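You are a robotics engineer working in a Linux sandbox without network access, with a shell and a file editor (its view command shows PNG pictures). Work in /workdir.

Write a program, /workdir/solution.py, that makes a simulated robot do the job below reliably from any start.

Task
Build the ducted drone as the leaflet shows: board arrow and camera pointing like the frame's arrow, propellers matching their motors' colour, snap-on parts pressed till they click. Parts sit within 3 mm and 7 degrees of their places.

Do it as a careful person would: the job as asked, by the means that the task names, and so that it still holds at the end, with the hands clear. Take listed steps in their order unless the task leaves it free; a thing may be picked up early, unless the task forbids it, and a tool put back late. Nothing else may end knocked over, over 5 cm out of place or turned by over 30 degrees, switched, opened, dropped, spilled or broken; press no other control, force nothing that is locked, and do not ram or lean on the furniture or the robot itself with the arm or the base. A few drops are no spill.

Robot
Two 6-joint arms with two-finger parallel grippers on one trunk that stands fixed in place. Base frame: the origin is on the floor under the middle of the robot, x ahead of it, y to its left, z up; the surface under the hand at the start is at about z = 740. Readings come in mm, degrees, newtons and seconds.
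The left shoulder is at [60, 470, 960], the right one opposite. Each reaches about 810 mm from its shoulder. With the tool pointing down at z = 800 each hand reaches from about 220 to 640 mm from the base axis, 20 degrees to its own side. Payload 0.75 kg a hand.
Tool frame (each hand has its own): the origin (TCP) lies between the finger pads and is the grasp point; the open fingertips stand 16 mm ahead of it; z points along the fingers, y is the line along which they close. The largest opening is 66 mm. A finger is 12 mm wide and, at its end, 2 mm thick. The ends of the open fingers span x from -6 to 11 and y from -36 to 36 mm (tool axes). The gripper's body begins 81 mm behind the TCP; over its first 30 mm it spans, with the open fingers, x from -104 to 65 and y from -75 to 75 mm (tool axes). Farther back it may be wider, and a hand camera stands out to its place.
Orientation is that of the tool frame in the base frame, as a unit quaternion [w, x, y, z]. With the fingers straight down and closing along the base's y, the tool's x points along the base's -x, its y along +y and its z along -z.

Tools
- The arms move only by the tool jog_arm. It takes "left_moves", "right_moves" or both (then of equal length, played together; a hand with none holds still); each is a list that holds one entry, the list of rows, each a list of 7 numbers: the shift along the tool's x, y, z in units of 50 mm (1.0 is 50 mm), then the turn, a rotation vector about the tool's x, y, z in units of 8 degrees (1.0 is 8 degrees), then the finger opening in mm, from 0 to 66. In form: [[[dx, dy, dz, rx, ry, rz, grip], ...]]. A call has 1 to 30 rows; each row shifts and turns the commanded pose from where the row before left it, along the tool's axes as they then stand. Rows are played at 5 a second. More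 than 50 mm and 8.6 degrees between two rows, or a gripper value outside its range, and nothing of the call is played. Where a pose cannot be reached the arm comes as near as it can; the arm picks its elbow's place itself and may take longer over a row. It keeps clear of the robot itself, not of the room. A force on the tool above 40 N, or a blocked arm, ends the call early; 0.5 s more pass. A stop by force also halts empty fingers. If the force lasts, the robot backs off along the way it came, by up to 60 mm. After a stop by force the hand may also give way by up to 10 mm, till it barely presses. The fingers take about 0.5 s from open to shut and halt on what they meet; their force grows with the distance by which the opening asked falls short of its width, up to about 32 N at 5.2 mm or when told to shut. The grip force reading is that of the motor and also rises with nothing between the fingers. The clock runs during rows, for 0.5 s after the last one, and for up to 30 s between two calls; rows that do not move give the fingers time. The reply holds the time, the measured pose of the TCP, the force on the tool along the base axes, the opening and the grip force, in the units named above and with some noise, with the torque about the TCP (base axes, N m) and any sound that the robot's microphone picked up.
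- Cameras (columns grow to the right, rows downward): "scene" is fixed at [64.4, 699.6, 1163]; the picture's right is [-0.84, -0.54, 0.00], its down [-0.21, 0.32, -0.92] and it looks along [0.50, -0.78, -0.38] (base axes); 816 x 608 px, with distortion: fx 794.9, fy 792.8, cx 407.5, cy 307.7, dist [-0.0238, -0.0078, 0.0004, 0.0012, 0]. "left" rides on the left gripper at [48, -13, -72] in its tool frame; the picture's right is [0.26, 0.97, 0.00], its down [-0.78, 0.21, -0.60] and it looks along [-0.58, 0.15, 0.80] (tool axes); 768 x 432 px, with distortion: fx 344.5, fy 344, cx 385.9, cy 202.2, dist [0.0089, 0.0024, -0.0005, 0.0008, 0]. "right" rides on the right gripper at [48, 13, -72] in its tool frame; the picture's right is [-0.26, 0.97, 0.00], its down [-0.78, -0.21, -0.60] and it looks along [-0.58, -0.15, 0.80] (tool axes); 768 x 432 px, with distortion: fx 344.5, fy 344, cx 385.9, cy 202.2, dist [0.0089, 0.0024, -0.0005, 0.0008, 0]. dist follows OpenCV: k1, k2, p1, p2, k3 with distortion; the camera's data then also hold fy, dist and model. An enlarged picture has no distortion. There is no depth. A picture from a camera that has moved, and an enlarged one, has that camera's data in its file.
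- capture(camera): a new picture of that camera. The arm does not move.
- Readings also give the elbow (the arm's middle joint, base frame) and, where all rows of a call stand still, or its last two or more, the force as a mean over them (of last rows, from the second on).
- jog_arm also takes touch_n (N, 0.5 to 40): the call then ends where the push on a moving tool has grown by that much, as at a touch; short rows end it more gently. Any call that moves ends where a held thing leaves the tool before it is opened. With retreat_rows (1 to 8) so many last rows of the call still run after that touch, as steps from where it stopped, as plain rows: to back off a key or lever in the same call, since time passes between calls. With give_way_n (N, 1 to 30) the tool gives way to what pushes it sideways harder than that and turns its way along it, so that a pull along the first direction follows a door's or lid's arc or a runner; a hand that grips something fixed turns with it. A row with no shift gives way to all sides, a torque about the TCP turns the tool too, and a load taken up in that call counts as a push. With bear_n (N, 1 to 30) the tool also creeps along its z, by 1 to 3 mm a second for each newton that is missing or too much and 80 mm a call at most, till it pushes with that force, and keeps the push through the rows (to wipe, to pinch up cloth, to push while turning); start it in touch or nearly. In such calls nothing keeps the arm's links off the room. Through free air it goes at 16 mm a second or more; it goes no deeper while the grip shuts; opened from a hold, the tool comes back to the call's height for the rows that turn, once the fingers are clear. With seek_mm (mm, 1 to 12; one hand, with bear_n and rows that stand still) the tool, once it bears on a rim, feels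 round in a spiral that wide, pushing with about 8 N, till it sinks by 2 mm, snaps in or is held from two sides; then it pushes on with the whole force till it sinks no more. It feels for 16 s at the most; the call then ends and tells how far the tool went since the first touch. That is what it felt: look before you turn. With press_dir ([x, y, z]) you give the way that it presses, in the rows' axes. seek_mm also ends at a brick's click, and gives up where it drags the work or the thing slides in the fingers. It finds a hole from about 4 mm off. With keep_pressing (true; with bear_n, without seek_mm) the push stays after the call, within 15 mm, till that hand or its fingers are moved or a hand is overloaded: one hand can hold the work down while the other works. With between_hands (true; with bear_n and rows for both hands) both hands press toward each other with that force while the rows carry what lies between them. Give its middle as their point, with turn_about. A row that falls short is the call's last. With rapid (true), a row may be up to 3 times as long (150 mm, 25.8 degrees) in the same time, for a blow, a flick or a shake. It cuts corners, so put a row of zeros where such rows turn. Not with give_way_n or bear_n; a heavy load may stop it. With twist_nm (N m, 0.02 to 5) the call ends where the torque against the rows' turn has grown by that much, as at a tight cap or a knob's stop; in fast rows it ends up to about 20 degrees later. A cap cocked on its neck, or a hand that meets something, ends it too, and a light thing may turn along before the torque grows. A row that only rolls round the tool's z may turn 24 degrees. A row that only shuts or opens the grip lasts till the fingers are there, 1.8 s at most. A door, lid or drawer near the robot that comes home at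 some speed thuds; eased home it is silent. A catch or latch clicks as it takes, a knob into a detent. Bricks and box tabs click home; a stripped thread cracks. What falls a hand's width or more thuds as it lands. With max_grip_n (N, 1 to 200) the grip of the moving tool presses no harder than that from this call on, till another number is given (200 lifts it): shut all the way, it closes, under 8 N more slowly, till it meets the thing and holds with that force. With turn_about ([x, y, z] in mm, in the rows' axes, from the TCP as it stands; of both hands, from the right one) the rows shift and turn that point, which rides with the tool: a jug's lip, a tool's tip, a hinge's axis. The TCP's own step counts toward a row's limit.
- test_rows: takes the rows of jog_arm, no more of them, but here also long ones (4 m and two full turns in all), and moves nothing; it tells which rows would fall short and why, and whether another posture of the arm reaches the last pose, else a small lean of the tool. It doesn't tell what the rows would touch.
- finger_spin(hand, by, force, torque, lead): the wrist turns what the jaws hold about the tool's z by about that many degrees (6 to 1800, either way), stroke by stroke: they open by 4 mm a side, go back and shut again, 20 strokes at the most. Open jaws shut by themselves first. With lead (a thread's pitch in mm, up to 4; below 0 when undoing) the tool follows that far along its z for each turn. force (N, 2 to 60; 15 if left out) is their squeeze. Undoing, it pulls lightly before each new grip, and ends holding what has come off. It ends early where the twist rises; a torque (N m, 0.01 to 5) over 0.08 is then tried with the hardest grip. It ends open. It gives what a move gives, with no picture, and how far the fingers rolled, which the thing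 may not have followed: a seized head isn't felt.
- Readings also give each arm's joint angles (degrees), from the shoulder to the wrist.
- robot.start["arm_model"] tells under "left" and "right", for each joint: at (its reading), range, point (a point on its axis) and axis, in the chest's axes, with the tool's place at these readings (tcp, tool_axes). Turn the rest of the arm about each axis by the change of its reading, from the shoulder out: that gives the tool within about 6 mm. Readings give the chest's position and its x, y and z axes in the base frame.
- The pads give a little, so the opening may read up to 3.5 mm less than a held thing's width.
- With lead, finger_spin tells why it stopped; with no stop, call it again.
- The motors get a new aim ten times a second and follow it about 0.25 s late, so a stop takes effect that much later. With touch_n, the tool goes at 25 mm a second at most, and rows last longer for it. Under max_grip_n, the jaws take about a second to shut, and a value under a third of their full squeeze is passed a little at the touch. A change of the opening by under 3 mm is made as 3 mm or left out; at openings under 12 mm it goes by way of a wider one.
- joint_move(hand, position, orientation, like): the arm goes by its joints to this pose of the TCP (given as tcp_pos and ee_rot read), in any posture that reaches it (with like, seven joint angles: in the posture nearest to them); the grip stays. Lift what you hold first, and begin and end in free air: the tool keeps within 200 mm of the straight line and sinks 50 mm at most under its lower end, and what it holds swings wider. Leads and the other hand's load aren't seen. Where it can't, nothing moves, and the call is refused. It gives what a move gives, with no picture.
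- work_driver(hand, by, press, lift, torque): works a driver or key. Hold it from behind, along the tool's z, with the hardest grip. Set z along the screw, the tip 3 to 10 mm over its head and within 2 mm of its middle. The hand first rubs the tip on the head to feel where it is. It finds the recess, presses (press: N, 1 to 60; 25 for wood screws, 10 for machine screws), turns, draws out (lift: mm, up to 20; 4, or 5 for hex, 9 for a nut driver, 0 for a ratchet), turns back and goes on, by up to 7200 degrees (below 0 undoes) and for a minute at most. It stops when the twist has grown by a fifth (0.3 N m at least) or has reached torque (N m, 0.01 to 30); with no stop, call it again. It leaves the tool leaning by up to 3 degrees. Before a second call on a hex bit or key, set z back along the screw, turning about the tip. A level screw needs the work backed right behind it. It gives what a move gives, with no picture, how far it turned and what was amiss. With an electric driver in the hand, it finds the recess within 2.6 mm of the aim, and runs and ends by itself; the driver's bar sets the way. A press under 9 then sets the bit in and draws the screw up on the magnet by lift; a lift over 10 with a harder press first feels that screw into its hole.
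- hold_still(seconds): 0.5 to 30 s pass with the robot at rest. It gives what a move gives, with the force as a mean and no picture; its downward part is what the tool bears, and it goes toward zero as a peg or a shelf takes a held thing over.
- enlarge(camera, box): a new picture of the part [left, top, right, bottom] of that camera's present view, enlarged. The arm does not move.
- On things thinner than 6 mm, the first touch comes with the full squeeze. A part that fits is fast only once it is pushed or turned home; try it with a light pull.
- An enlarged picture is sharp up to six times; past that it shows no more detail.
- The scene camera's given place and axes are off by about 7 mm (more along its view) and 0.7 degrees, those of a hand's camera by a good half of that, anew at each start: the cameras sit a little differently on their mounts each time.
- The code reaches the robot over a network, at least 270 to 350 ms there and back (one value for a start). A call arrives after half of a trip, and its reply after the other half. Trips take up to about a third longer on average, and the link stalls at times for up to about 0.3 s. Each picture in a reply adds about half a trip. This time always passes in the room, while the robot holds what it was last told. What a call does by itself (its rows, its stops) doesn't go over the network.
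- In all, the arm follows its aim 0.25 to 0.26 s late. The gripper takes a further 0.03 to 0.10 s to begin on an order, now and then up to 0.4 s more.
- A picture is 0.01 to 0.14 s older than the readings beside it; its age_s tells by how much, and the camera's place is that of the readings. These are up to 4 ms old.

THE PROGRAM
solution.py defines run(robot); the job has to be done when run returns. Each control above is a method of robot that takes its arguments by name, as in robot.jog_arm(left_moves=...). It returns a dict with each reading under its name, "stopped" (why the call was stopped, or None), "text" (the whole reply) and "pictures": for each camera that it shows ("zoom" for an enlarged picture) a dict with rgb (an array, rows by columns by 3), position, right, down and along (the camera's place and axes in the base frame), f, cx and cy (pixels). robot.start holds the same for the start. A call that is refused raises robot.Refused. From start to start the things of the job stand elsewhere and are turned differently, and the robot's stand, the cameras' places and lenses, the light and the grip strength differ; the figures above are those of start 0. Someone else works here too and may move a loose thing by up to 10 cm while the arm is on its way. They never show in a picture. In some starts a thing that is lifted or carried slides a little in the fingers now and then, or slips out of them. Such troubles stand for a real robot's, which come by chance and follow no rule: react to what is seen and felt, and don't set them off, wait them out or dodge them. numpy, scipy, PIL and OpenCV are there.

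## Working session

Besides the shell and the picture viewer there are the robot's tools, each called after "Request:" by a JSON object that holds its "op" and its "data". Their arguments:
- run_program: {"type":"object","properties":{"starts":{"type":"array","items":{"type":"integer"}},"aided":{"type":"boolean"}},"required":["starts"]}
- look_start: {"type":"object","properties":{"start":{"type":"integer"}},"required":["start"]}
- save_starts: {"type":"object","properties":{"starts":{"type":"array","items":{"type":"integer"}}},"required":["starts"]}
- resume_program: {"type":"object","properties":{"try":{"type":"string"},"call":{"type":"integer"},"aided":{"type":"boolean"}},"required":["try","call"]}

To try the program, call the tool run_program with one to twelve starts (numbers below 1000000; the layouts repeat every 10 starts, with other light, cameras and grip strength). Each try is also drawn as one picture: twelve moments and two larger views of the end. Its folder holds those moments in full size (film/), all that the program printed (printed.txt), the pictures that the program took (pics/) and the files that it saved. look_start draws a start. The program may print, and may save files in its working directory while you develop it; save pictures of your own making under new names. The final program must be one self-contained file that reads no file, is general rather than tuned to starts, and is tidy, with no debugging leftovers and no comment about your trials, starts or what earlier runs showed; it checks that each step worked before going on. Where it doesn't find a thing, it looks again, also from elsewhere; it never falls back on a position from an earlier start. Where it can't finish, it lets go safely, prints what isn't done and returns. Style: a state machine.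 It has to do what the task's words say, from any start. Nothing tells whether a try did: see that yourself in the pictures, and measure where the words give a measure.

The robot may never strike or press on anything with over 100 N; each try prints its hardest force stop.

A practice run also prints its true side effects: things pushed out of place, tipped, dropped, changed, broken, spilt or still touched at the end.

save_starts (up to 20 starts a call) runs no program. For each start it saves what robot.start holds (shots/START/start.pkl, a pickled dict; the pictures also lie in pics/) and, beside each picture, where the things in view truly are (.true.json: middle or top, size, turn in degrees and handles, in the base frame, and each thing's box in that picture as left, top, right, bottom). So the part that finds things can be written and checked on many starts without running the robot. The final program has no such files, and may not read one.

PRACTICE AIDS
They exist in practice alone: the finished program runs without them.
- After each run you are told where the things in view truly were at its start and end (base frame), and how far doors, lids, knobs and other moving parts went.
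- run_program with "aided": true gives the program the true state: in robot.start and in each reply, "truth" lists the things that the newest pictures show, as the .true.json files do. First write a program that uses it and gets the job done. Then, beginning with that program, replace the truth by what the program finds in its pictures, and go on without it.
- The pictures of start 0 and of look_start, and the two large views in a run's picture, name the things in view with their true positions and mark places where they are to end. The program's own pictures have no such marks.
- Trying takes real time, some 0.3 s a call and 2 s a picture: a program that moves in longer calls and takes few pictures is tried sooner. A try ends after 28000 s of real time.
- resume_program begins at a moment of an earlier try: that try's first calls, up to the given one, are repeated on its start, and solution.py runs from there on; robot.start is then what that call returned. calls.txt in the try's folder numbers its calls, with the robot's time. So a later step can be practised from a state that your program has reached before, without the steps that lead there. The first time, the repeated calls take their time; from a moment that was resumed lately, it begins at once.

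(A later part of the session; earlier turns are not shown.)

View /tmp/b.png

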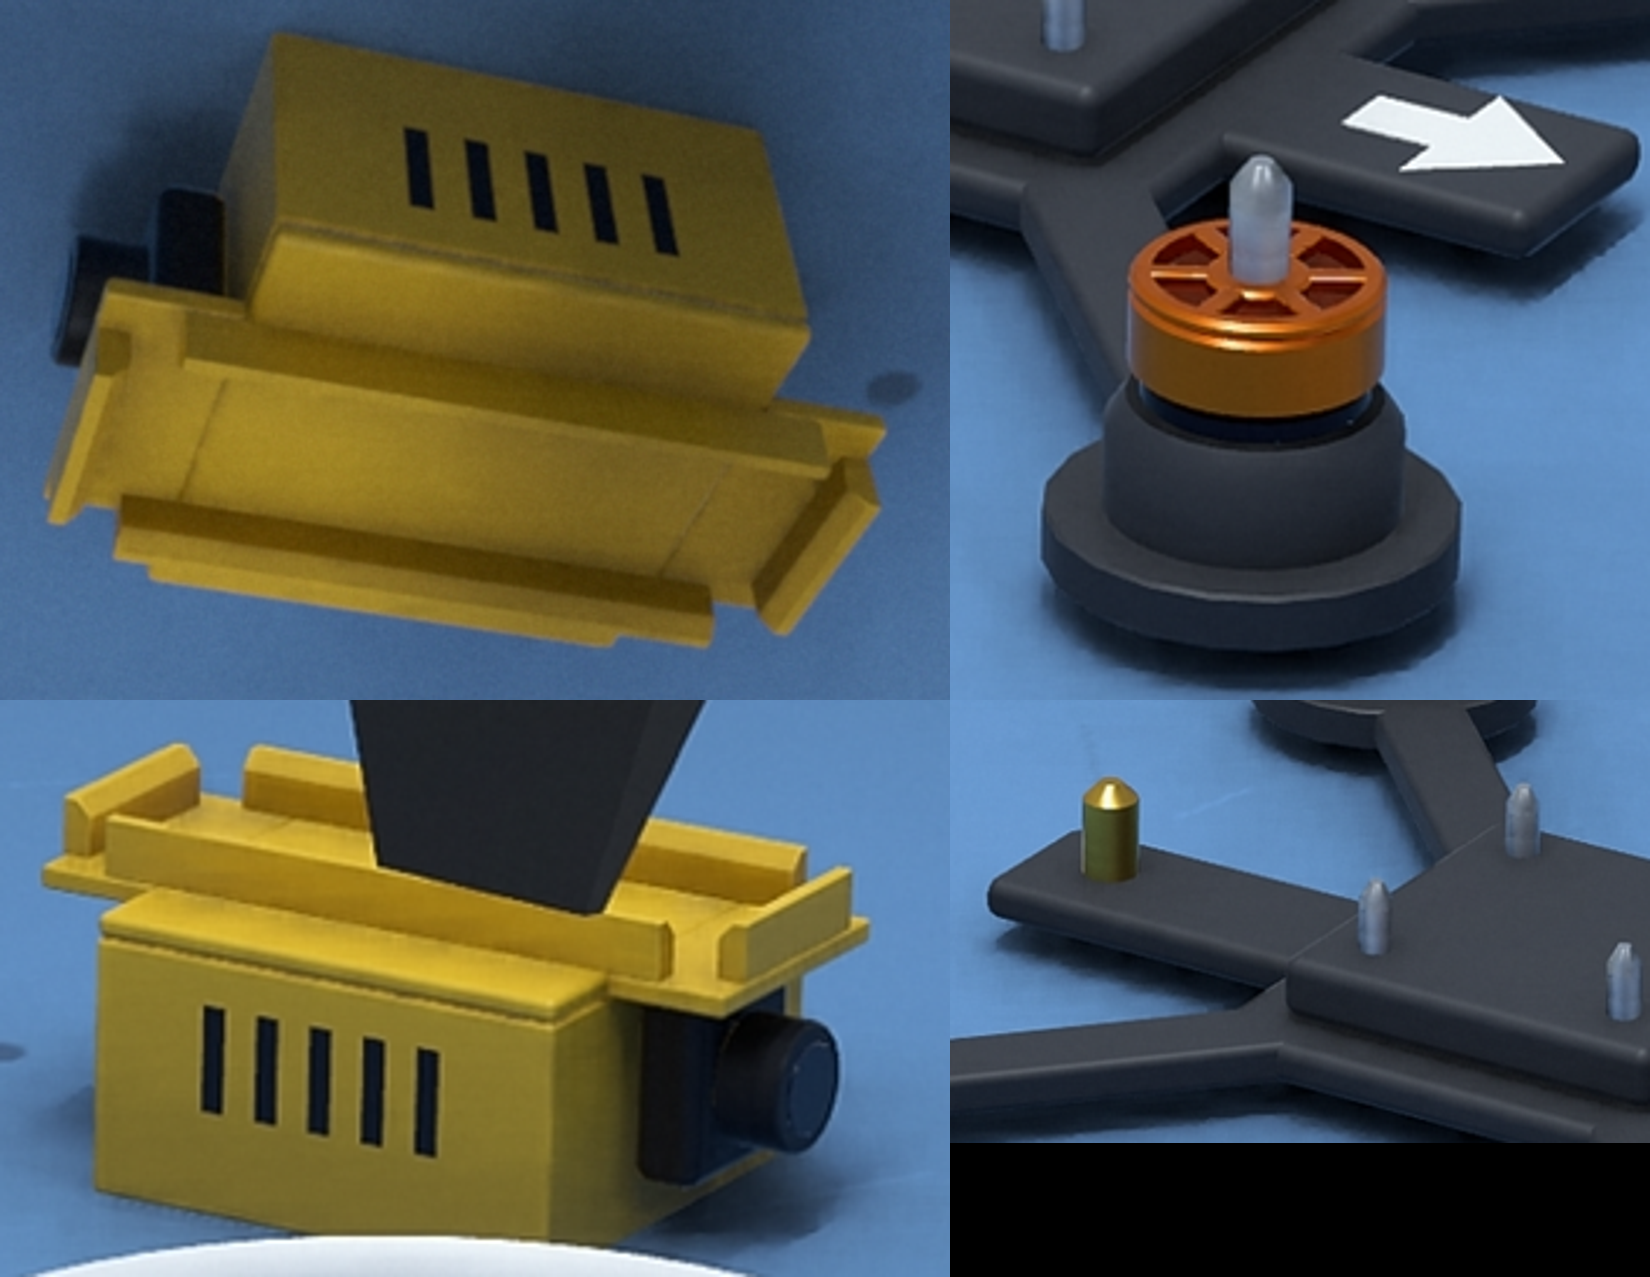

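```bash
cd /workdir && ls -la . src dev runs && wc -l src/* dev/*.py && cat src/a_geometry.py src/b_shape.py src/c_models.py
```

```text
.:
total 48
drwxr-xr-x  8 agent agent 4096 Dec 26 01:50 .
drwxr-xr-x 22 root  root  4096 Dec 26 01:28 ..
drwxr-xr-x  2 agent agent 4096 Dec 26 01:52 dev
-rw-r--r--  1 agent agent  655 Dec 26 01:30 lay.py
-rw-r--r--  1 agent agent  558 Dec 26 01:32 mont.py
drwxr-xr-x  2 agent agent 4096 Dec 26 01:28 pics
drwxr-xr-x  8 agent agent 4096 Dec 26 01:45 runs
drwxr-xr-x 22 agent agent 4096 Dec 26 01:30 shots
-rw-r--r--  1 agent agent 5585 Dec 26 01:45 solution.py
drwxr-xr-x  2 agent agent 4096 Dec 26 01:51 src
drwxr-xr-x  3 agent agent 4096 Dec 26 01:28 start0

dev:
total 32452
drwxr-xr-x 2 agent agent     4096 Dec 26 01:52 .
drwxr-xr-x 8 agent agent     4096 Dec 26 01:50 ..
-rw-r--r-- 1 agent agent      861 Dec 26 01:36 an1.py
-rw-r--r-- 1 agent agent      541 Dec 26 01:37 an2.py
-rw-r--r-- 1 agent agent 33178859 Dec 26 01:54 cal0.pkl
-rw-r--r-- 1 agent agent      647 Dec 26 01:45 exp_common.py
-rw-r--r-- 1 agent agent     3371 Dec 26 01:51 init0.py
-rw-r--r-- 1 agent agent     2904 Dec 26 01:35 kin0.py
-rw-r--r-- 1 agent agent     1498 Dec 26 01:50 lib.py
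-rw-r--r-- 1 agent agent     6516 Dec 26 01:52 models_v0.py
-rw-r--r-- 1 agent agent      583 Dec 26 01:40 pk2m.py
-rw-r--r-- 1 agent agent     3997 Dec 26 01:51 tune.py

runs:
total 32
drwxr-xr-x 8 agent agent 4096 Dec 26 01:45 .
drwxr-xr-x 8 agent agent 4096 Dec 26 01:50 ..
drwxr-xr-x 4 agent agent 4096 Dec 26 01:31 002_start0
drwxr-xr-x 4 agent agent 4096 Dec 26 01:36 003_start0
drwxr-xr-x 4 agent agent 4096 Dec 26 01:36 003_start1
drwxr-xr-x 4 agent agent 4096 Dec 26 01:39 004_start0
drwxr-xr-x 4 agent agent 4096 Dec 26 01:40 005_start0
drwxr-xr-x 4 agent agent 4096 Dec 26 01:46 006_start0

src:
total 36
drwxr-xr-x 2 agent agent  4096 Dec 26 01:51 .
drwxr-xr-x 8 agent agent  4096 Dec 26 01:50 ..
-rw-r--r-- 1 agent agent  1969 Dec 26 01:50 a_geometry.py
-rw-r--r-- 1 agent agent  3228 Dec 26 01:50 b_shape.py
-rw-r--r-- 1 agent agent  6484 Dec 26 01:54 c_models.py
-rw-r--r-- 1 agent agent 10348 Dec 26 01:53 d_vision.py
   88 src/a_geometry.py
   68 src/b_shape.py
  135 src/c_models.py
  194 src/d_vision.py
   17 dev/an1.py
    9 dev/an2.py
   15 dev/exp_common.py
   48 dev/init0.py
   56 dev/kin0.py
   27 dev/lib.py
  139 dev/models_v0.py
   11 dev/pk2m.py
   66 dev/tune.py
  873 total
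import cv2
import numpy as np
from scipy.spatial.transform import Rotation

# ---------------------------------------------------------------- geometry
# Poses are 4x4 matrices, lengths are mm, and angles are radians unless a name says otherwise.

TABLE = 740.0
UP = np.array([0.0, 0.0, 1.0])
DEG = np.pi / 180


def turn(vector):
    return Rotation.from_rotvec(vector).as_matrix()


def turn_vector(matrix):
    return Rotation.from_matrix(matrix).as_rotvec()


def pose(position=(0, 0, 0), rotation=None):
    T = np.eye(4)
    T[:3, 3] = position
    if rotation is not None:
        T[:3, :3] = rotation
    return T


def level(x, y, z, yaw=0.0):
    return pose((x, y, z), turn(UP * yaw))


def inverse(T):
    return pose(-T[:3, :3].T @ T[:3, 3], T[:3, :3].T)


def carry(T, points):
    return np.asarray(points, float) @ T[:3, :3].T + T[:3, 3]


def shifted(T, shift):
    return pose(T[:3, 3] + shift, T[:3, :3])


def nudged(T, step):
    """T moved by step[:3] and turned about its own origin by step[3:], both in the outer axes."""
    return pose(T[:3, 3] + step[:3], turn(step[3:]) @ T[:3, :3])


def gap(goal, T):
    """The step that nudges T onto goal."""
    return np.r_[goal[:3, 3] - T[:3, 3], turn_vector(goal[:3, :3] @ T[:3, :3].T)]


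def blend(A, B, share):
    return nudged(A, gap(B, A) * share)


def yaw_of(T):
    return np.arctan2(T[1, 0] - T[0, 1], T[0, 0] + T[1, 1])


def lean_of(T):
    return np.arccos(np.clip(T[2, 2], -1, 1))


def wrap(angle, period=2 * np.pi):
    return (angle + period / 2) % period - period / 2


def norm(vector):
    return np.linalg.norm(vector, axis=-1)


def unit(vector):
    return vector / np.maximum(norm(vector), 1e-12)[..., None]


def skew(v):
    return np.array([[0, -v[2], v[1]], [v[2], 0, -v[0]], [-v[1], v[0], 0]])


def aligning(a, b):
    """The smallest rotation that takes the unit vector a to b."""
    axis = np.cross(a, b)
    return turn(unit(axis) * np.arctan2(norm(axis), a @ b))


# ---------------------------------------------------------------- shapes

PAINTS = ["ground", "black", "white", "orange", "green", "yellow", "red", "blue", "gold", "steel", "label"]


class Shape:
    """A painted polygon model, kept as triangles (what hides what) and edges (what is fitted)."""

    def __init__(self):
        self.points, self.faces = [], []

    def loft(self, rings, paint, caps=(True, True)):
        """Skin over anticlockwise rings that follow each other upward."""
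        first, n = len(self.points), len(rings[0])
        self.points.extend(np.concatenate(rings))
        index = first + np.arange(len(rings) * n).reshape(-1, n)
        for low, high in zip(index, index[1:]):
            for i in range(n):
                self.faces.append(([low[i - 1], low[i], high[i], high[i - 1]], paint))
        if caps[0]:
            self.faces.append((list(index[0, ::-1]), paint))
        if caps[1]:
            self.faces.append((list(index[-1]), paint))

    def lathe(self, profile, paint, at=(0, 0), sides=20, caps=(True, True)):
        a = np.arange(sides) * 2 * np.pi / sides
        grow = 1 + (np.pi / sides) ** 2 / 3
        self.loft([np.c_[at[0] + grow * r * np.cos(a), at[1] + grow * r * np.sin(a), np.full(sides, z)]
                   for r, z in profile], paint, caps)

    def slab(self, sections, paint, T=np.eye(4)):
        """Skin over rectangles given as (x0, x1, y0, y1, z)."""
        self.loft([carry(T, [(x0, y0, z), (x1, y0, z), (x1, y1, z), (x0, y1, z)])
                   for x0, x1, y0, y1, z in sections], paint)

    def box(self, x, y, z, paint, T=np.eye(4), bevel=0.0):
        sections = [(*x, *y, z[0]), (*x, *y, z[1] - bevel)]
        if bevel:
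            sections.append((x[0] + bevel, x[1] - bevel, y[0] + bevel, y[1] - bevel, z[1]))
        self.slab(sections, paint, T)

    def patch(self, corners, paint, T=np.eye(4)):
        self.loft([carry(T, corners)], paint, (False, True))

    def arrow(self, tail, neck, tip, shaft, head, z):
        self.patch([(tail, -shaft, z), (neck, -shaft, z), (neck, shaft, z), (tail, shaft, z)], "white")
        self.patch([(neck, -head, z), (tip, 0, z), (neck, head, z)], "white")

    def done(self):
        self.points = np.array(self.points)
        triangles, normals, paints, sides = [], [], [], {}
        for face, paint in self.faces:
            corners = self.points[face]
            normal = unit(np.cross(corners, np.roll(corners, -1, 0)).sum(0))
            for i in range(1, len(face) - 1):
                triangles.append((face[0], face[i], face[i + 1]))
                normals.append(normal)
                paints.append(PAINTS.index(paint))
            for a, b in zip(face, face[1:] + face[:1]):
                sides.setdefault((min(a, b), max(a, b)), []).append(normal)
        self.triangles, self.normals, self.paints = np.array(triangles), np.array(normals), np.array(paints)
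        self.edges = np.array(list(sides))
        self.edge_normals = np.array([(n[0], n[-1]) for n in sides.values()])
        border = np.array([len(n) == 1 for n in sides.values()])
        self.sharp = border | ((self.edge_normals[:, 0] * self.edge_normals[:, 1]).sum(1) < np.cos(40 * DEG))
        return self


# Every part has its origin under its middle, x along the drone's arrow and z up.
MOTORS = [((54, 58), "green"), ((54, -58), "orange"), ((-54, 58), "orange"), ((-54, -58), "green")]
FLIP = level(0, 0, 0, np.pi)


def frame_shape():
    s = Shape()
    under, deck, plate, pin = 0.38, 3.74, 9.87, 12.81
    for (x, y), colour in MOTORS:
        flange, boss, base, bell, shaft = 13.88, 9.77, 8.52, 8.51, 1.96
        z_flange, z_boss, z_bell, z_top = 3.59, 11.85, 14.29, 20.91
        s.lathe([(flange, 0), (flange, z_flange)], "black", (x, y))
        s.lathe([(boss, z_flange), (boss, 10.13), (8.51, z_boss)], "black", (x, y), caps=(False, True))
        s.lathe([(base, z_boss), (base, z_bell)], "black", (x, y), caps=(False, False))
        s.lathe([(bell, z_bell), (bell, z_top - 0.5), (bell - 0.5, z_top)], colour, (x, y), 24)
        s.lathe([(shaft, z_top), (shaft, 27.19), (0.83, 28.81)], "steel", (x, y), 12)
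        half, r = 4.37, 1.39
        s.box((20, 70), (-half, half), (under, deck), "black", level(0, 0, 0, np.arctan2(y, x)), 0.4)
        s.lathe([(r, plate), (r, 14.67), (0.66, 16.29)], "steel", (np.sign(x) * pin, np.sign(y) * pin), 12)
    low, high, nose, tail, r = 23.76, 18.39, 8.64, 7.70, 2.45
    s.box((-low, low), (-low, low), (under, deck), "black", bevel=0.4)
    s.box((-high, high), (-high, high), (deck, plate), "black", bevel=0.6)
    s.box((20, 47.57), (-nose, nose), (under, deck), "black", bevel=0.4)
    s.box((-57.46, -20), (-tail, tail), (under, deck), "black", bevel=0.4)
    s.arrow(29.53, 36.75, 46.16, 2.86, 7.56, deck + 0.05)
    s.lathe([(r, deck), (r, 11.13), (0.19, 13.43)], "gold", (-49.03, 0), 12)
    return s.done()


def board_shape():
    s = Shape()
    half, corner, thick, hole, block, top = 17.01, 1.32, 1.56, 12.750, 8.09, 12.58
    outline = [carry(level(0, 0, 0, k * np.pi / 2), [(half, half - corner, 0), (half - corner, half, 0)])
               for k in range(4)]
    s.loft([np.concatenate(outline) + z * UP for z in (0, thick)], "blue")
    for x in (-hole, hole):
        for y in (-hole, hole):
            s.lathe([(3.12, thick + 0.05), (1.84, thick + 0.05)], "gold", (x, y), 16, (False, False))
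    length = 9.34
    s.box((-length, length), (-block, block), (thick, top), "blue", bevel=0.3)
    s.arrow(-6.51, -0.51, 7.31, 2.38, 6.23, top + 0.05)
    s.box((-16.45, -12.31), (-4, 4), (thick, 4.92), "steel", bevel=0.5)
    return s.done()


def canopy_shape():
    s = Shape()
    half, length, roof, floor, top = 21.5, 21.41, 23.88, 23.92, 28.82
    s.box((-length, length), (-half, half), (0, roof), "yellow", bevel=0.5)
    end, width = 32.26, 12.55
    s.box((-end, end), (-width, width), (22.07, floor), "yellow")
    rail, inner, outer, lip = 26.10, 9.64, 12.47, 11.27
    stop, stop_inner, stop_outer, stop_lip = 9.01, 29.50, 32.15, 30.84
    for T in (np.eye(4), FLIP):
        s.slab([(-rail, rail, inner, outer, floor), (-rail, rail, lip, outer, top)], "yellow", T)
        s.slab([(stop_inner, stop_outer, -stop, stop, floor), (stop_lip, stop_outer, -stop, stop, top)], "yellow", T)
    body, lens, axis = 7.41, 5.27, 12.72
    s.box((length, 26.98), (-body, body), (axis - body, axis + body), "black")
    a = np.arange(16) * np.pi / 8
    s.loft([np.c_[np.full(16, x), lens * np.cos(a), axis + lens * np.sin(a)] for x in (27, 33.44)], "black")
    return s.done()


def duct_shape():
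    s = Shape()
    outer, inner, lip, foot, top = 41.33, 39.74, 42.5, -0.70, 24.59
    wall = [(outer, foot), (outer, top - 3), (lip, top - 0.7), (lip - 0.3, top - 0.1), (lip - 0.9, top),
            (lip - 1.6, top - 0.5), (inner + 0.3, top - 2), (inner, top - 5), (inner, foot), (outer, foot)]
    s.lathe(wall, "white", sides=48, caps=(False, False))
    hub, bore, high = 12.86, 9.96, 6.11
    s.lathe([(bore, 0), (hub, 0), (hub, high), (bore, high), (bore, 0)], "white", sides=24, caps=(False, False))
    half, low, up = 2.26, -0.48, 2.44
    for k in range(4):
        s.box((12, 40.5), (-half, half), (low, up), "white", level(0, 0, 0, (k + 0.5) * np.pi / 2))
    return s.done()


def propeller_shape(colour):
    s = Shape()
    hub, shoulder, dome = 6.45, 11.07, 4.93
    arc = np.linspace(0, 1.68, 6)
    s.lathe([(hub, 0), *zip(hub * np.cos(arc), shoulder + dome * np.sin(arc))], colour, sides=24)
    hand = -1 if colour == "green" else 1
    # distance from the axis, then the upper and the lower edge of the blade as (sideways, height)
    sections = [(5.5, 2.74, 5.71, -2.65, 2.10),
                (12.0, 4.91, 6.70, -4.80, 1.17),
                (18.0, 5.75, 6.73, -5.59, 1.11),
                (24.0, 6.08, 6.46, -5.95, 1.44),
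                (30.0, 5.74, 5.93, -5.57, 1.92),
                (34.0, 4.70, 5.37, -4.51, 2.43),
                (38.0, 2.87, 4.71, -2.68, 3.23)]
    for T in (np.eye(4), FLIP):
        rings = []
        for r, xa, za, xb, zb in sections:
            ring = [(hand * xa, r, za), (0, r, (za + zb) / 2 + 0.5), (hand * xb, r, zb), (0, r, (za + zb) / 2 - 0.3)]
            rings.append(carry(T, ring[::-hand]))
        s.loft(rings, colour)
    return s.done()


def battery_shape():
    s = Shape()
    length, half, top = 29.0, 8.92, 18.23
    s.box((-length, length), (-half, half), (0, top), "black", bevel=0.5)
    near, far, wide = 23.25, 27.50, 6.53
    start, band, end, low, high = -25.40, -20.15, 25.90, 3.24, 15.14
    for T in (np.eye(4), FLIP):
        z, y = top + 0.05, -half - 0.05
        s.patch([(near, -wide, z), (far, -wide, z), (far, wide, z), (near, wide, z)], "red", T)
        for a, b, paint in ((start, band, "red"), (band, end, "label")):
            s.patch([(a, y, low), (b, y, low), (b, y, high), (a, y, high)], paint, T)
    return s.done()


def antenna_shape():
    s = Shape()
    foot, stem, cap = 6.99, 2.96, 8.0
    s.lathe([(foot, 0), (foot, 11.95), (stem, 15.08), (stem, 30)], "black", sides=24)
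    s.lathe([(5.10, 30.10), (cap, 32.89), (cap, 43.11), (5.71, 45.54)], "red", sides=24)
    return s.done()


def finger_shape(side):
    """One finger in the tool's axes, with its pad at y = 0."""
    s = Shape()
    # z, then the two edges along x, the pad side and the back
    sections = [(-62, -24, 26, 3, 24),
                (-52, -27, 33.00, 3, 23.00),
                (-43, -26, 31.00, 2.5, 22.00),
                (-34, -22.00, 22.00, 2.00, 18.00),
                (16, -6.00, 6.00, 0, 1.50)]
    s.slab([(x0, x1, *sorted((side * pad, side * back)), z) for z, x0, x1, pad, back in sections], "black")
    return s.done()
```

```bash
cd /workdir && cat src/d_vision.py dev/lib.py dev/kin0.py
```

```text
# ---------------------------------------------------------------- fitting shapes to pictures

# For each paint: log red/green and log blue/green after white balance, the spreads of both,
# its log brightness on a wall and how much brighter it is when it faces up.
TINTS = np.array([
    [-0.40, 0.30, 0.30, 0.25, 0.0, 0.0],
    [-0.05, 0.08, 0.15, 0.15, -1.3, 0.4],
    [-0.03, 0.03, 0.10, 0.10, 0.0, 0.3],
    [0.65, -0.80, 0.25, 0.40, -0.6, 0.4],
    [-0.55, -0.90, 0.25, 0.40, -0.6, 0.4],
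    [0.15, -1.10, 0.15, 0.40, -0.6, 0.4],
    [1.00, 0.00, 0.35, 0.25, -0.7, 0.4],
    [-0.50, 0.65, 0.40, 0.30, -1.1, 0.4],
    [0.15, -0.70, 0.25, 0.40, -0.5, 0.3],
    [-0.05, 0.08, 0.12, 0.12, -0.2, 0.3],
    [-0.15, 0.15, 0.15, 0.15, -0.3, 0.0],
])
GROUND = 0
SIDE = 2.5  # how far beside an edge its two colours are read, in pixels


def tint(rgb):
    """Log red/green, log blue/green and log brightness."""
    log = np.log(np.maximum(rgb, 0) + 10.0)
    return np.stack([log[..., 0] - log[..., 1], log[..., 2] - log[..., 1], np.log(rgb.mean(-1) + 10.0)], -1)


class View:
    """An undistorted picture with the pose that the robot reports for its camera."""

    def __init__(self, picture, gains=(1, 1, 1)):
        self.rgb = cv2.GaussianBlur(picture["rgb"].astype(np.float32), (0, 0), 0.6) * np.float32(gains)
        self.height, self.width = self.rgb.shape[:2]
        self.f, self.centre = picture["f"], np.array([picture["cx"], picture["cy"]])
        u, _, v = np.linalg.svd(np.c_[picture["right"], picture["down"], picture["along"]])
        self.read = pose(picture["position"], u @ v)

    def project(self, points):
        return points[..., :2] / np.maximum(points[..., 2:], 1.0) * self.f + self.centre

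    def ray(self, pixels):
        flat = (np.asarray(pixels, float) - self.centre) / self.f
        return np.concatenate([flat, np.ones_like(flat[..., :1])], -1)

    def contains(self, pixels, margin=0):
        return ((pixels > margin) & (pixels < np.array([self.width, self.height]) - 1 - margin)).all(-1)

    def sample(self, pixels):
        pixels = pixels.astype(np.float32)
        return cv2.remap(self.rgb, pixels[..., 0], pixels[..., 1], cv2.INTER_LINEAR, borderMode=cv2.BORDER_REPLICATE)


def cast(view, bodies, pixels):
    """What the rays through these pixels meet first: its depth, body number, paint and normal."""
    corners, normals, paints, owners = [], [], [], []
    for number, (shape, T) in enumerate(bodies):
        tri, normal = carry(T, shape.points)[shape.triangles], shape.normals @ T[:3, :3].T
        keep = ((tri[:, 0] * normal).sum(1) < 0) & (tri[..., 2].min(1) > 1)
        corners.append(tri[keep])
        normals.append(normal[keep])
        paints.append(shape.paints[keep])
        owners.append(np.full(keep.sum(), number))
    corners, normals, paints, owners = map(np.concatenate, (corners, normals, paints, owners))
    flat = view.project(corners)
    low, high = flat.min(1), flat.max(1)
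    order = np.argsort(pixels[:, 0])
    first, last = np.searchsorted(pixels[order, 0], low[:, 0]), np.searchsorted(pixels[order, 0], high[:, 0])
    count = last - first
    t = np.repeat(np.arange(len(flat)), count)
    p = order[np.arange(count.sum()) - np.repeat(np.cumsum(count) - count - first, count)]
    keep = (pixels[p, 1] >= low[t, 1]) & (pixels[p, 1] <= high[t, 1])
    t, p = t[keep], p[keep]
    a = flat[t] - pixels[p, None]
    b = np.roll(a, -1, 1)
    area = np.roll(a[..., 0] * b[..., 1] - a[..., 1] * b[..., 0], -1, 1)
    keep = ((area <= 0).all(1) | (area >= 0).all(1)) & (np.abs(area.sum(1)) > 1e-9)
    t, p, area = t[keep], p[keep], area[keep]
    z = area.sum(1) / (area / corners[t, :, 2]).sum(1)
    depth, owner = np.full(len(pixels), 1e6), np.full(len(pixels), -1)
    paint, normal = np.full(len(pixels), GROUND), np.zeros((len(pixels), 3))
    far_first = np.argsort(-z)
    t, p = t[far_first], p[far_first]
    depth[p], owner[p], paint[p], normal[p] = z[far_first], owners[t], paints[t], normals[t]
    return depth, owner, paint, normal


class Outline:
    """Points on the visible edges of some bodies, with the paint expected on either side of each."""

    def __init__(self, view, bodies, others, up, spacing):
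        found = [self.candidates(view, shape, T, spacing) for shape, T in bodies]
        points, across, self.edge, self.share = (np.concatenate(part) for part in zip(*found))
        self.body = np.concatenate([np.full(len(f[0]), i) for i, f in enumerate(found)])
        pixels = view.project(points)
        probes = np.concatenate([pixels, pixels - SIDE * across, pixels + SIDE * across])
        depth, owner, paint, normal = (np.reshape(a, (3, len(points)) + a.shape[1:])
                                       for a in cast(view, bodies + others, probes))
        hidden = (depth[0] < points[:, 2] - 0.8) | ((owner[1:] >= len(bodies)) & (depth[1:] < points[:, 2])).any(0)
        rise = np.where(owner[1:] < 0, 1.0, np.maximum(normal[1:] @ up, 0))
        shade = TINTS[paint[1:], 4] + TINTS[paint[1:], 5] * rise
        distinct = (paint[1] != paint[2]) | (np.abs(rise[0] - rise[1]) > 0.55)
        keep = ~hidden & distinct
        self.points, self.across, self.pixels = points[keep], across[keep], pixels[keep]
        self.paint, self.rise, self.step = paint[1:, keep], rise[:, keep], (shade[1] - shade[0])[keep]
        self.edge, self.share, self.body = self.edge[keep], self.share[keep], self.body[keep]

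    @staticmethod
    def candidates(view, shape, T, spacing):
        ends = carry(T, shape.points)[shape.edges]
        front = np.einsum("ekj,ej->ek", shape.edge_normals @ T[:3, :3].T, ends.mean(1)) < 0
        wanted = (front[:, 0] != front[:, 1]) | (shape.sharp & front.any(1))
        index = np.flatnonzero(wanted & (ends[..., 2].min(1) > 5))
        flat = view.project(ends[index])
        along = flat[:, 1] - flat[:, 0]
        length = np.minimum(norm(along), 1500) + 1e-6
        total = np.cumsum(length)
        marks = np.arange(spacing / 2, length.sum(), spacing)
        which = np.minimum(np.searchsorted(total, marks), len(total) - 1)
        share = 1 - (total[which] - marks) / length[which]
        edge = index[which]
        points = ends[edge, 0] + share[:, None] * (ends[edge, 1] - ends[edge, 0])
        across = unit(along[which])[:, ::-1] * [1, -1]
        keep = view.contains(view.project(points), 4)
        return points[keep], across[keep], edge[keep], share[keep]

    def search(self, view, reach):
        """Across each point: the offsets of the picture's edges, and how well each suits the paints."""
        side = int(2 * SIDE)
        offsets = np.arange(-2 * reach - side, 2 * reach + side + 1) / 2
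        rgb = view.sample(self.pixels[:, None] + offsets[:, None] * self.across[:, None])
        slope = norm(rgb[:, 2:] - rgb[:, :-2])
        before, here, after = (slope[:, side - 1 + k:slope.shape[1] - side + 1 + k] for k in (-1, 0, 1))
        peak = (here > before) & (here >= after)
        place = offsets[side:-side] + 0.25 * np.where(peak, (before - after) / np.minimum(before + after - 2 * here, -1e-6), 0)
        colour = tint(rgb)
        left, right = colour[:, :-2 * side], colour[:, 2 * side:]
        doubt = np.where((self.paint == GROUND).any(0), 0.6, np.where(self.paint[0] == self.paint[1], 0.2, 0.45))
        misfit = ((right[..., 2] - left[..., 2] - self.step[:, None]) / doubt[:, None]) ** 2
        for seen, paint in zip((left, right), self.paint):
            misfit += (((seen[..., :2] - TINTS[paint, None, :2]) / TINTS[paint, None, 2:4]) ** 2).sum(-1)
        contrast = here / (rgb[:, side:-side].mean(-1) + 30)
        merit = peak * contrast ** 2 / (contrast ** 2 + 0.08 ** 2) / (1 + (misfit / 9) ** 2)
        best = np.argsort(-merit, 1)[:, :4]
        return np.take_along_axis(place, best, 1), np.take_along_axis(merit, best, 1)

    def jacobian(self, view, points):
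        """How far each point moves across its edge for a step of the point itself."""
        z = points[:, 2:]
        return view.f / z * np.c_[self.across, -(self.across * points[:, :2] / z).sum(1)]


def matches(places, merits, moved, width):
    """Soft choice among each point's edges: the weight of the point and its remaining offset."""
    offset = places - moved[:, None]
    weight = merits / (1 + (offset / width) ** 2) ** 2
    weight /= weight.sum(1, keepdims=True) + 0.1
    return weight.sum(1), (weight * offset).sum(1) / (weight.sum(1) + 1e-9)


class Fit:
    """The pose of a rigid group of shapes in a camera's frame that best explains a picture.

    members are (shape, pose in the group), others are (shape, pose in the camera's frame) and only hide.
    The guess counts as a measurement with the given covariance.
    """

    def __init__(self, view, members, guess, covariance, others, up, reaches=(20, 8, 4), start=None):
        self.pose = guess if start is None else start
        self.covariance, self.quality, self.count = covariance, 0.0, 0
        belief = np.linalg.inv(covariance)
        for reach in reaches:
            outline = Outline(view, [(shape, self.pose @ T) for shape, T in members], others, up,
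                              3.0 if reach < 6 else 4.5)
            self.count = len(outline.points)
            if self.count < 12:
                self.quality = 0.0
                return
            places, merits = outline.search(view, reach)
            local = carry(inverse(self.pose), outline.points)
            for width in np.geomspace(reach / 1.5, max(reach / 6, 0.8), 8):
                points = carry(self.pose, local)
                moved = ((view.project(points) - outline.pixels) * outline.across).sum(1)
                weight, offset = matches(places, merits, moved, width)
                J = outline.jacobian(view, points)
                J = np.c_[J, np.cross(points - self.pose[:3, 3], J)]
                weight = weight / (1.5 * width) ** 2
                information = J.T @ (J * weight[:, None]) + belief
                pull = J.T @ (weight * offset) + belief @ gap(guess, self.pose)
                self.pose = nudged(self.pose, np.linalg.solve(information, pull))
            self.covariance = np.linalg.inv(information)
            self.hits = (merits * (np.abs(places - moved[:, None]) < 1.5)).max(1)
            self.outline, self.quality = outline, float(self.hits.mean())


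import glob,pickle,sys,os,json
def load(upto='z'):
    return ''.join(open(f).read() for f in sorted(glob.glob('/workdir/src/*.py')) if os.path.basename(f)[0]<=upto)
exec(compile(load(os.environ.get('UPTO','z')),'src','exec'))
np.set_printoptions(precision=2,suppress=True,linewidth=200)
from PIL import Image
def draw(view,fits=(),outlines=(),label='',scale=1):
    im=np.clip(view.rgb,0,255).astype(np.uint8)
    if scale!=1: im=cv2.resize(im,None,fx=scale,fy=scale,interpolation=cv2.INTER_CUBIC)
    def dots(px,hits):
        for p,h in zip(px,hits):
            q=(p+.5)*scale-.5
            cv2.circle(im,(int(round(q[0]*8)),int(round(q[1]*8))),6,(0,255,0) if h>.35 else (255,0,255),-1,cv2.LINE_AA,3)
    for f in fits:
        if hasattr(f,'outline'): dots(f.outline.pixels,f.hits)
    for o in outlines: dots(o.pixels,np.ones(len(o.pixels)))
    cv2.putText(im,label,(4,16),0,.55,(255,255,0),1,cv2.LINE_AA)
    return im
def montage(ims,path,cols=2,w=None):
    if w: ims=[cv2.resize(i,(w,int(i.shape[0]*w/i.shape[1])),interpolation=cv2.INTER_AREA) for i in ims]
    h=max(i.shape[0] for i in ims);w=max(i.shape[1] for i in ims);rows=(len(ims)+cols-1)//cols
    W=np.zeros((h*rows,w*cols,3),np.uint8)
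    for i,im in enumerate(ims): W[i//cols*h:i//cols*h+im.shape[0],i%cols*w:i%cols*w+im.shape[1]]=im
    Image.fromarray(W).save(path)
def crop(im,px,m=25,scale=1):
    lo=np.maximum(px.min(0)*scale-m,0).astype(int);hi=(px.max(0)*scale+m).astype(int)
    return im[lo[1]:hi[1],lo[0]:hi[0]]
import numpy as np, pickle
from scipy.spatial.transform import Rotation as Rot
def q2R(q): return Rot.from_quat([q[1],q[2],q[3],q[0]]).as_matrix()
def expm(v): return Rot.from_rotvec(v).as_matrix()
def logm(R): return Rot.from_matrix(R).as_rotvec()
DOWN=np.diag([-1.,1,-1])
def Rz(a): return Rot.from_euler('z',a,degrees=True).as_matrix()
def Ry(a): return Rot.from_euler('y',a,degrees=True).as_matrix()
def Rx(a): return Rot.from_euler('x',a,degrees=True).as_matrix()
IDX=[0,1,3,4,5,6]
class Kin:
    def __init__(s,start,h):
        m=start['arm_model'][h];c=np.array([0,0,960.])
        s.q0=np.radians(np.array(m['at'])[IDX]);s.P=np.array(m['point'])[IDX]+c;s.A=np.array(m['axis'])[IDX]
        s.A/=np.linalg.norm(s.A,axis=1)[:,None]
        s.p0=np.array(m['tcp'])+c;u,_,v=np.linalg.svd(np.array(m['tool_axes']).T);s.R0=u@v
    def fk(s,q):
        R=np.eye(3);t=np.zeros(3);A=[];P=[]
        for a,p,d in zip(s.A,s.P,q-s.q0):
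            A.append(R@a);P.append(R@p+t);E=expm(a*d);t=t+R@(p-E@p);R=R@E
        p=R@s.p0+t;A=np.array(A)
        return p,R@s.R0,np.vstack([np.cross(A,p-np.array(P)).T,A.T])
    def ik(s,p,R,q):
        q=q.copy()
        for _ in range(60):
            pc,Rc,J=s.fk(q);e=np.r_[p-pc,logm(R@Rc.T)*200];J[3:]*=200
            if np.linalg.norm(e)<1e-4:break
            d=np.linalg.solve(J.T@J+np.eye(6)*1,J.T@e);q+=d*min(1,.3/np.abs(d).max())
        return q
class Arm:
    def __init__(s,robot,h,log):
        s.r=robot;s.h=h;s.k=Kin(robot.start,h);s.log=log;s.g=66
        s.p=np.array(robot.start[h+'_tcp_pos']);s.R=q2R(robot.start[h+'_ee_rot']);s.q=s.k.q0.copy()
    def sync(s,p,R):
        x,y,z,w=Rot.from_matrix(R).as_quat()
        o=s.r.joint_move(hand=s.h,position=[float(v) for v in p],orientation=[float(v) for v in (w,x,y,z)])
        s.p=np.array(p,float);s.R=R;s.q=s.k.ik(s.p,R,np.radians(np.array(o[s.h+'_joint angles'])[IDX]));s.note(o,'sync');return o
    def note(s,o,tag):
        s.log.append(dict(h=s.h,tag=tag,p=s.p.copy(),R=s.R.copy(),q=s.q.copy(),o={k:v for k,v in o.items() if k!='pictures'}))
    def rows(s,p,R,step=30):
        p=np.array(p,float);rv=logm(s.R.T@R)
        n=int(max(1,np.ceil(np.linalg.norm(p-s.p)/step),np.ceil(np.degrees(np.linalg.norm(rv))/8)))
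        rows=[];Rc=s.R
        for i in range(n):
            rows.append([float(v) for v in [*(Rc.T@(p-s.p)/n/50),*(np.degrees(rv)/n/8),s.g]]);Rc=Rc@expm(rv/n)
        s.p=p;s.R=R;s.q=s.k.ik(p,R,s.q)
        return rows
    def play(s,rows,tag='',wait=0,**k):
        o=s.r.jog_arm(**{s.h+'_moves':[rows+[[0,0,0,0,0,0,s.g]]*wait]},**k);s.note(o,tag)
        if o['stopped'] or 'reach' in o['text']: print(tag,o['text'])
        return o
    def go(s,p,R,g=None,step=30,tag='',wait=0,**k):
        if g is not None: s.g=g
        return s.play(s.rows(p,R,step),tag,wait,**k)
    def goq(s,q,tag='',wait=0,**k):
        p,R,_=s.k.fk(q);return s.go(p,R,tag=tag,wait=wait,**k)
```

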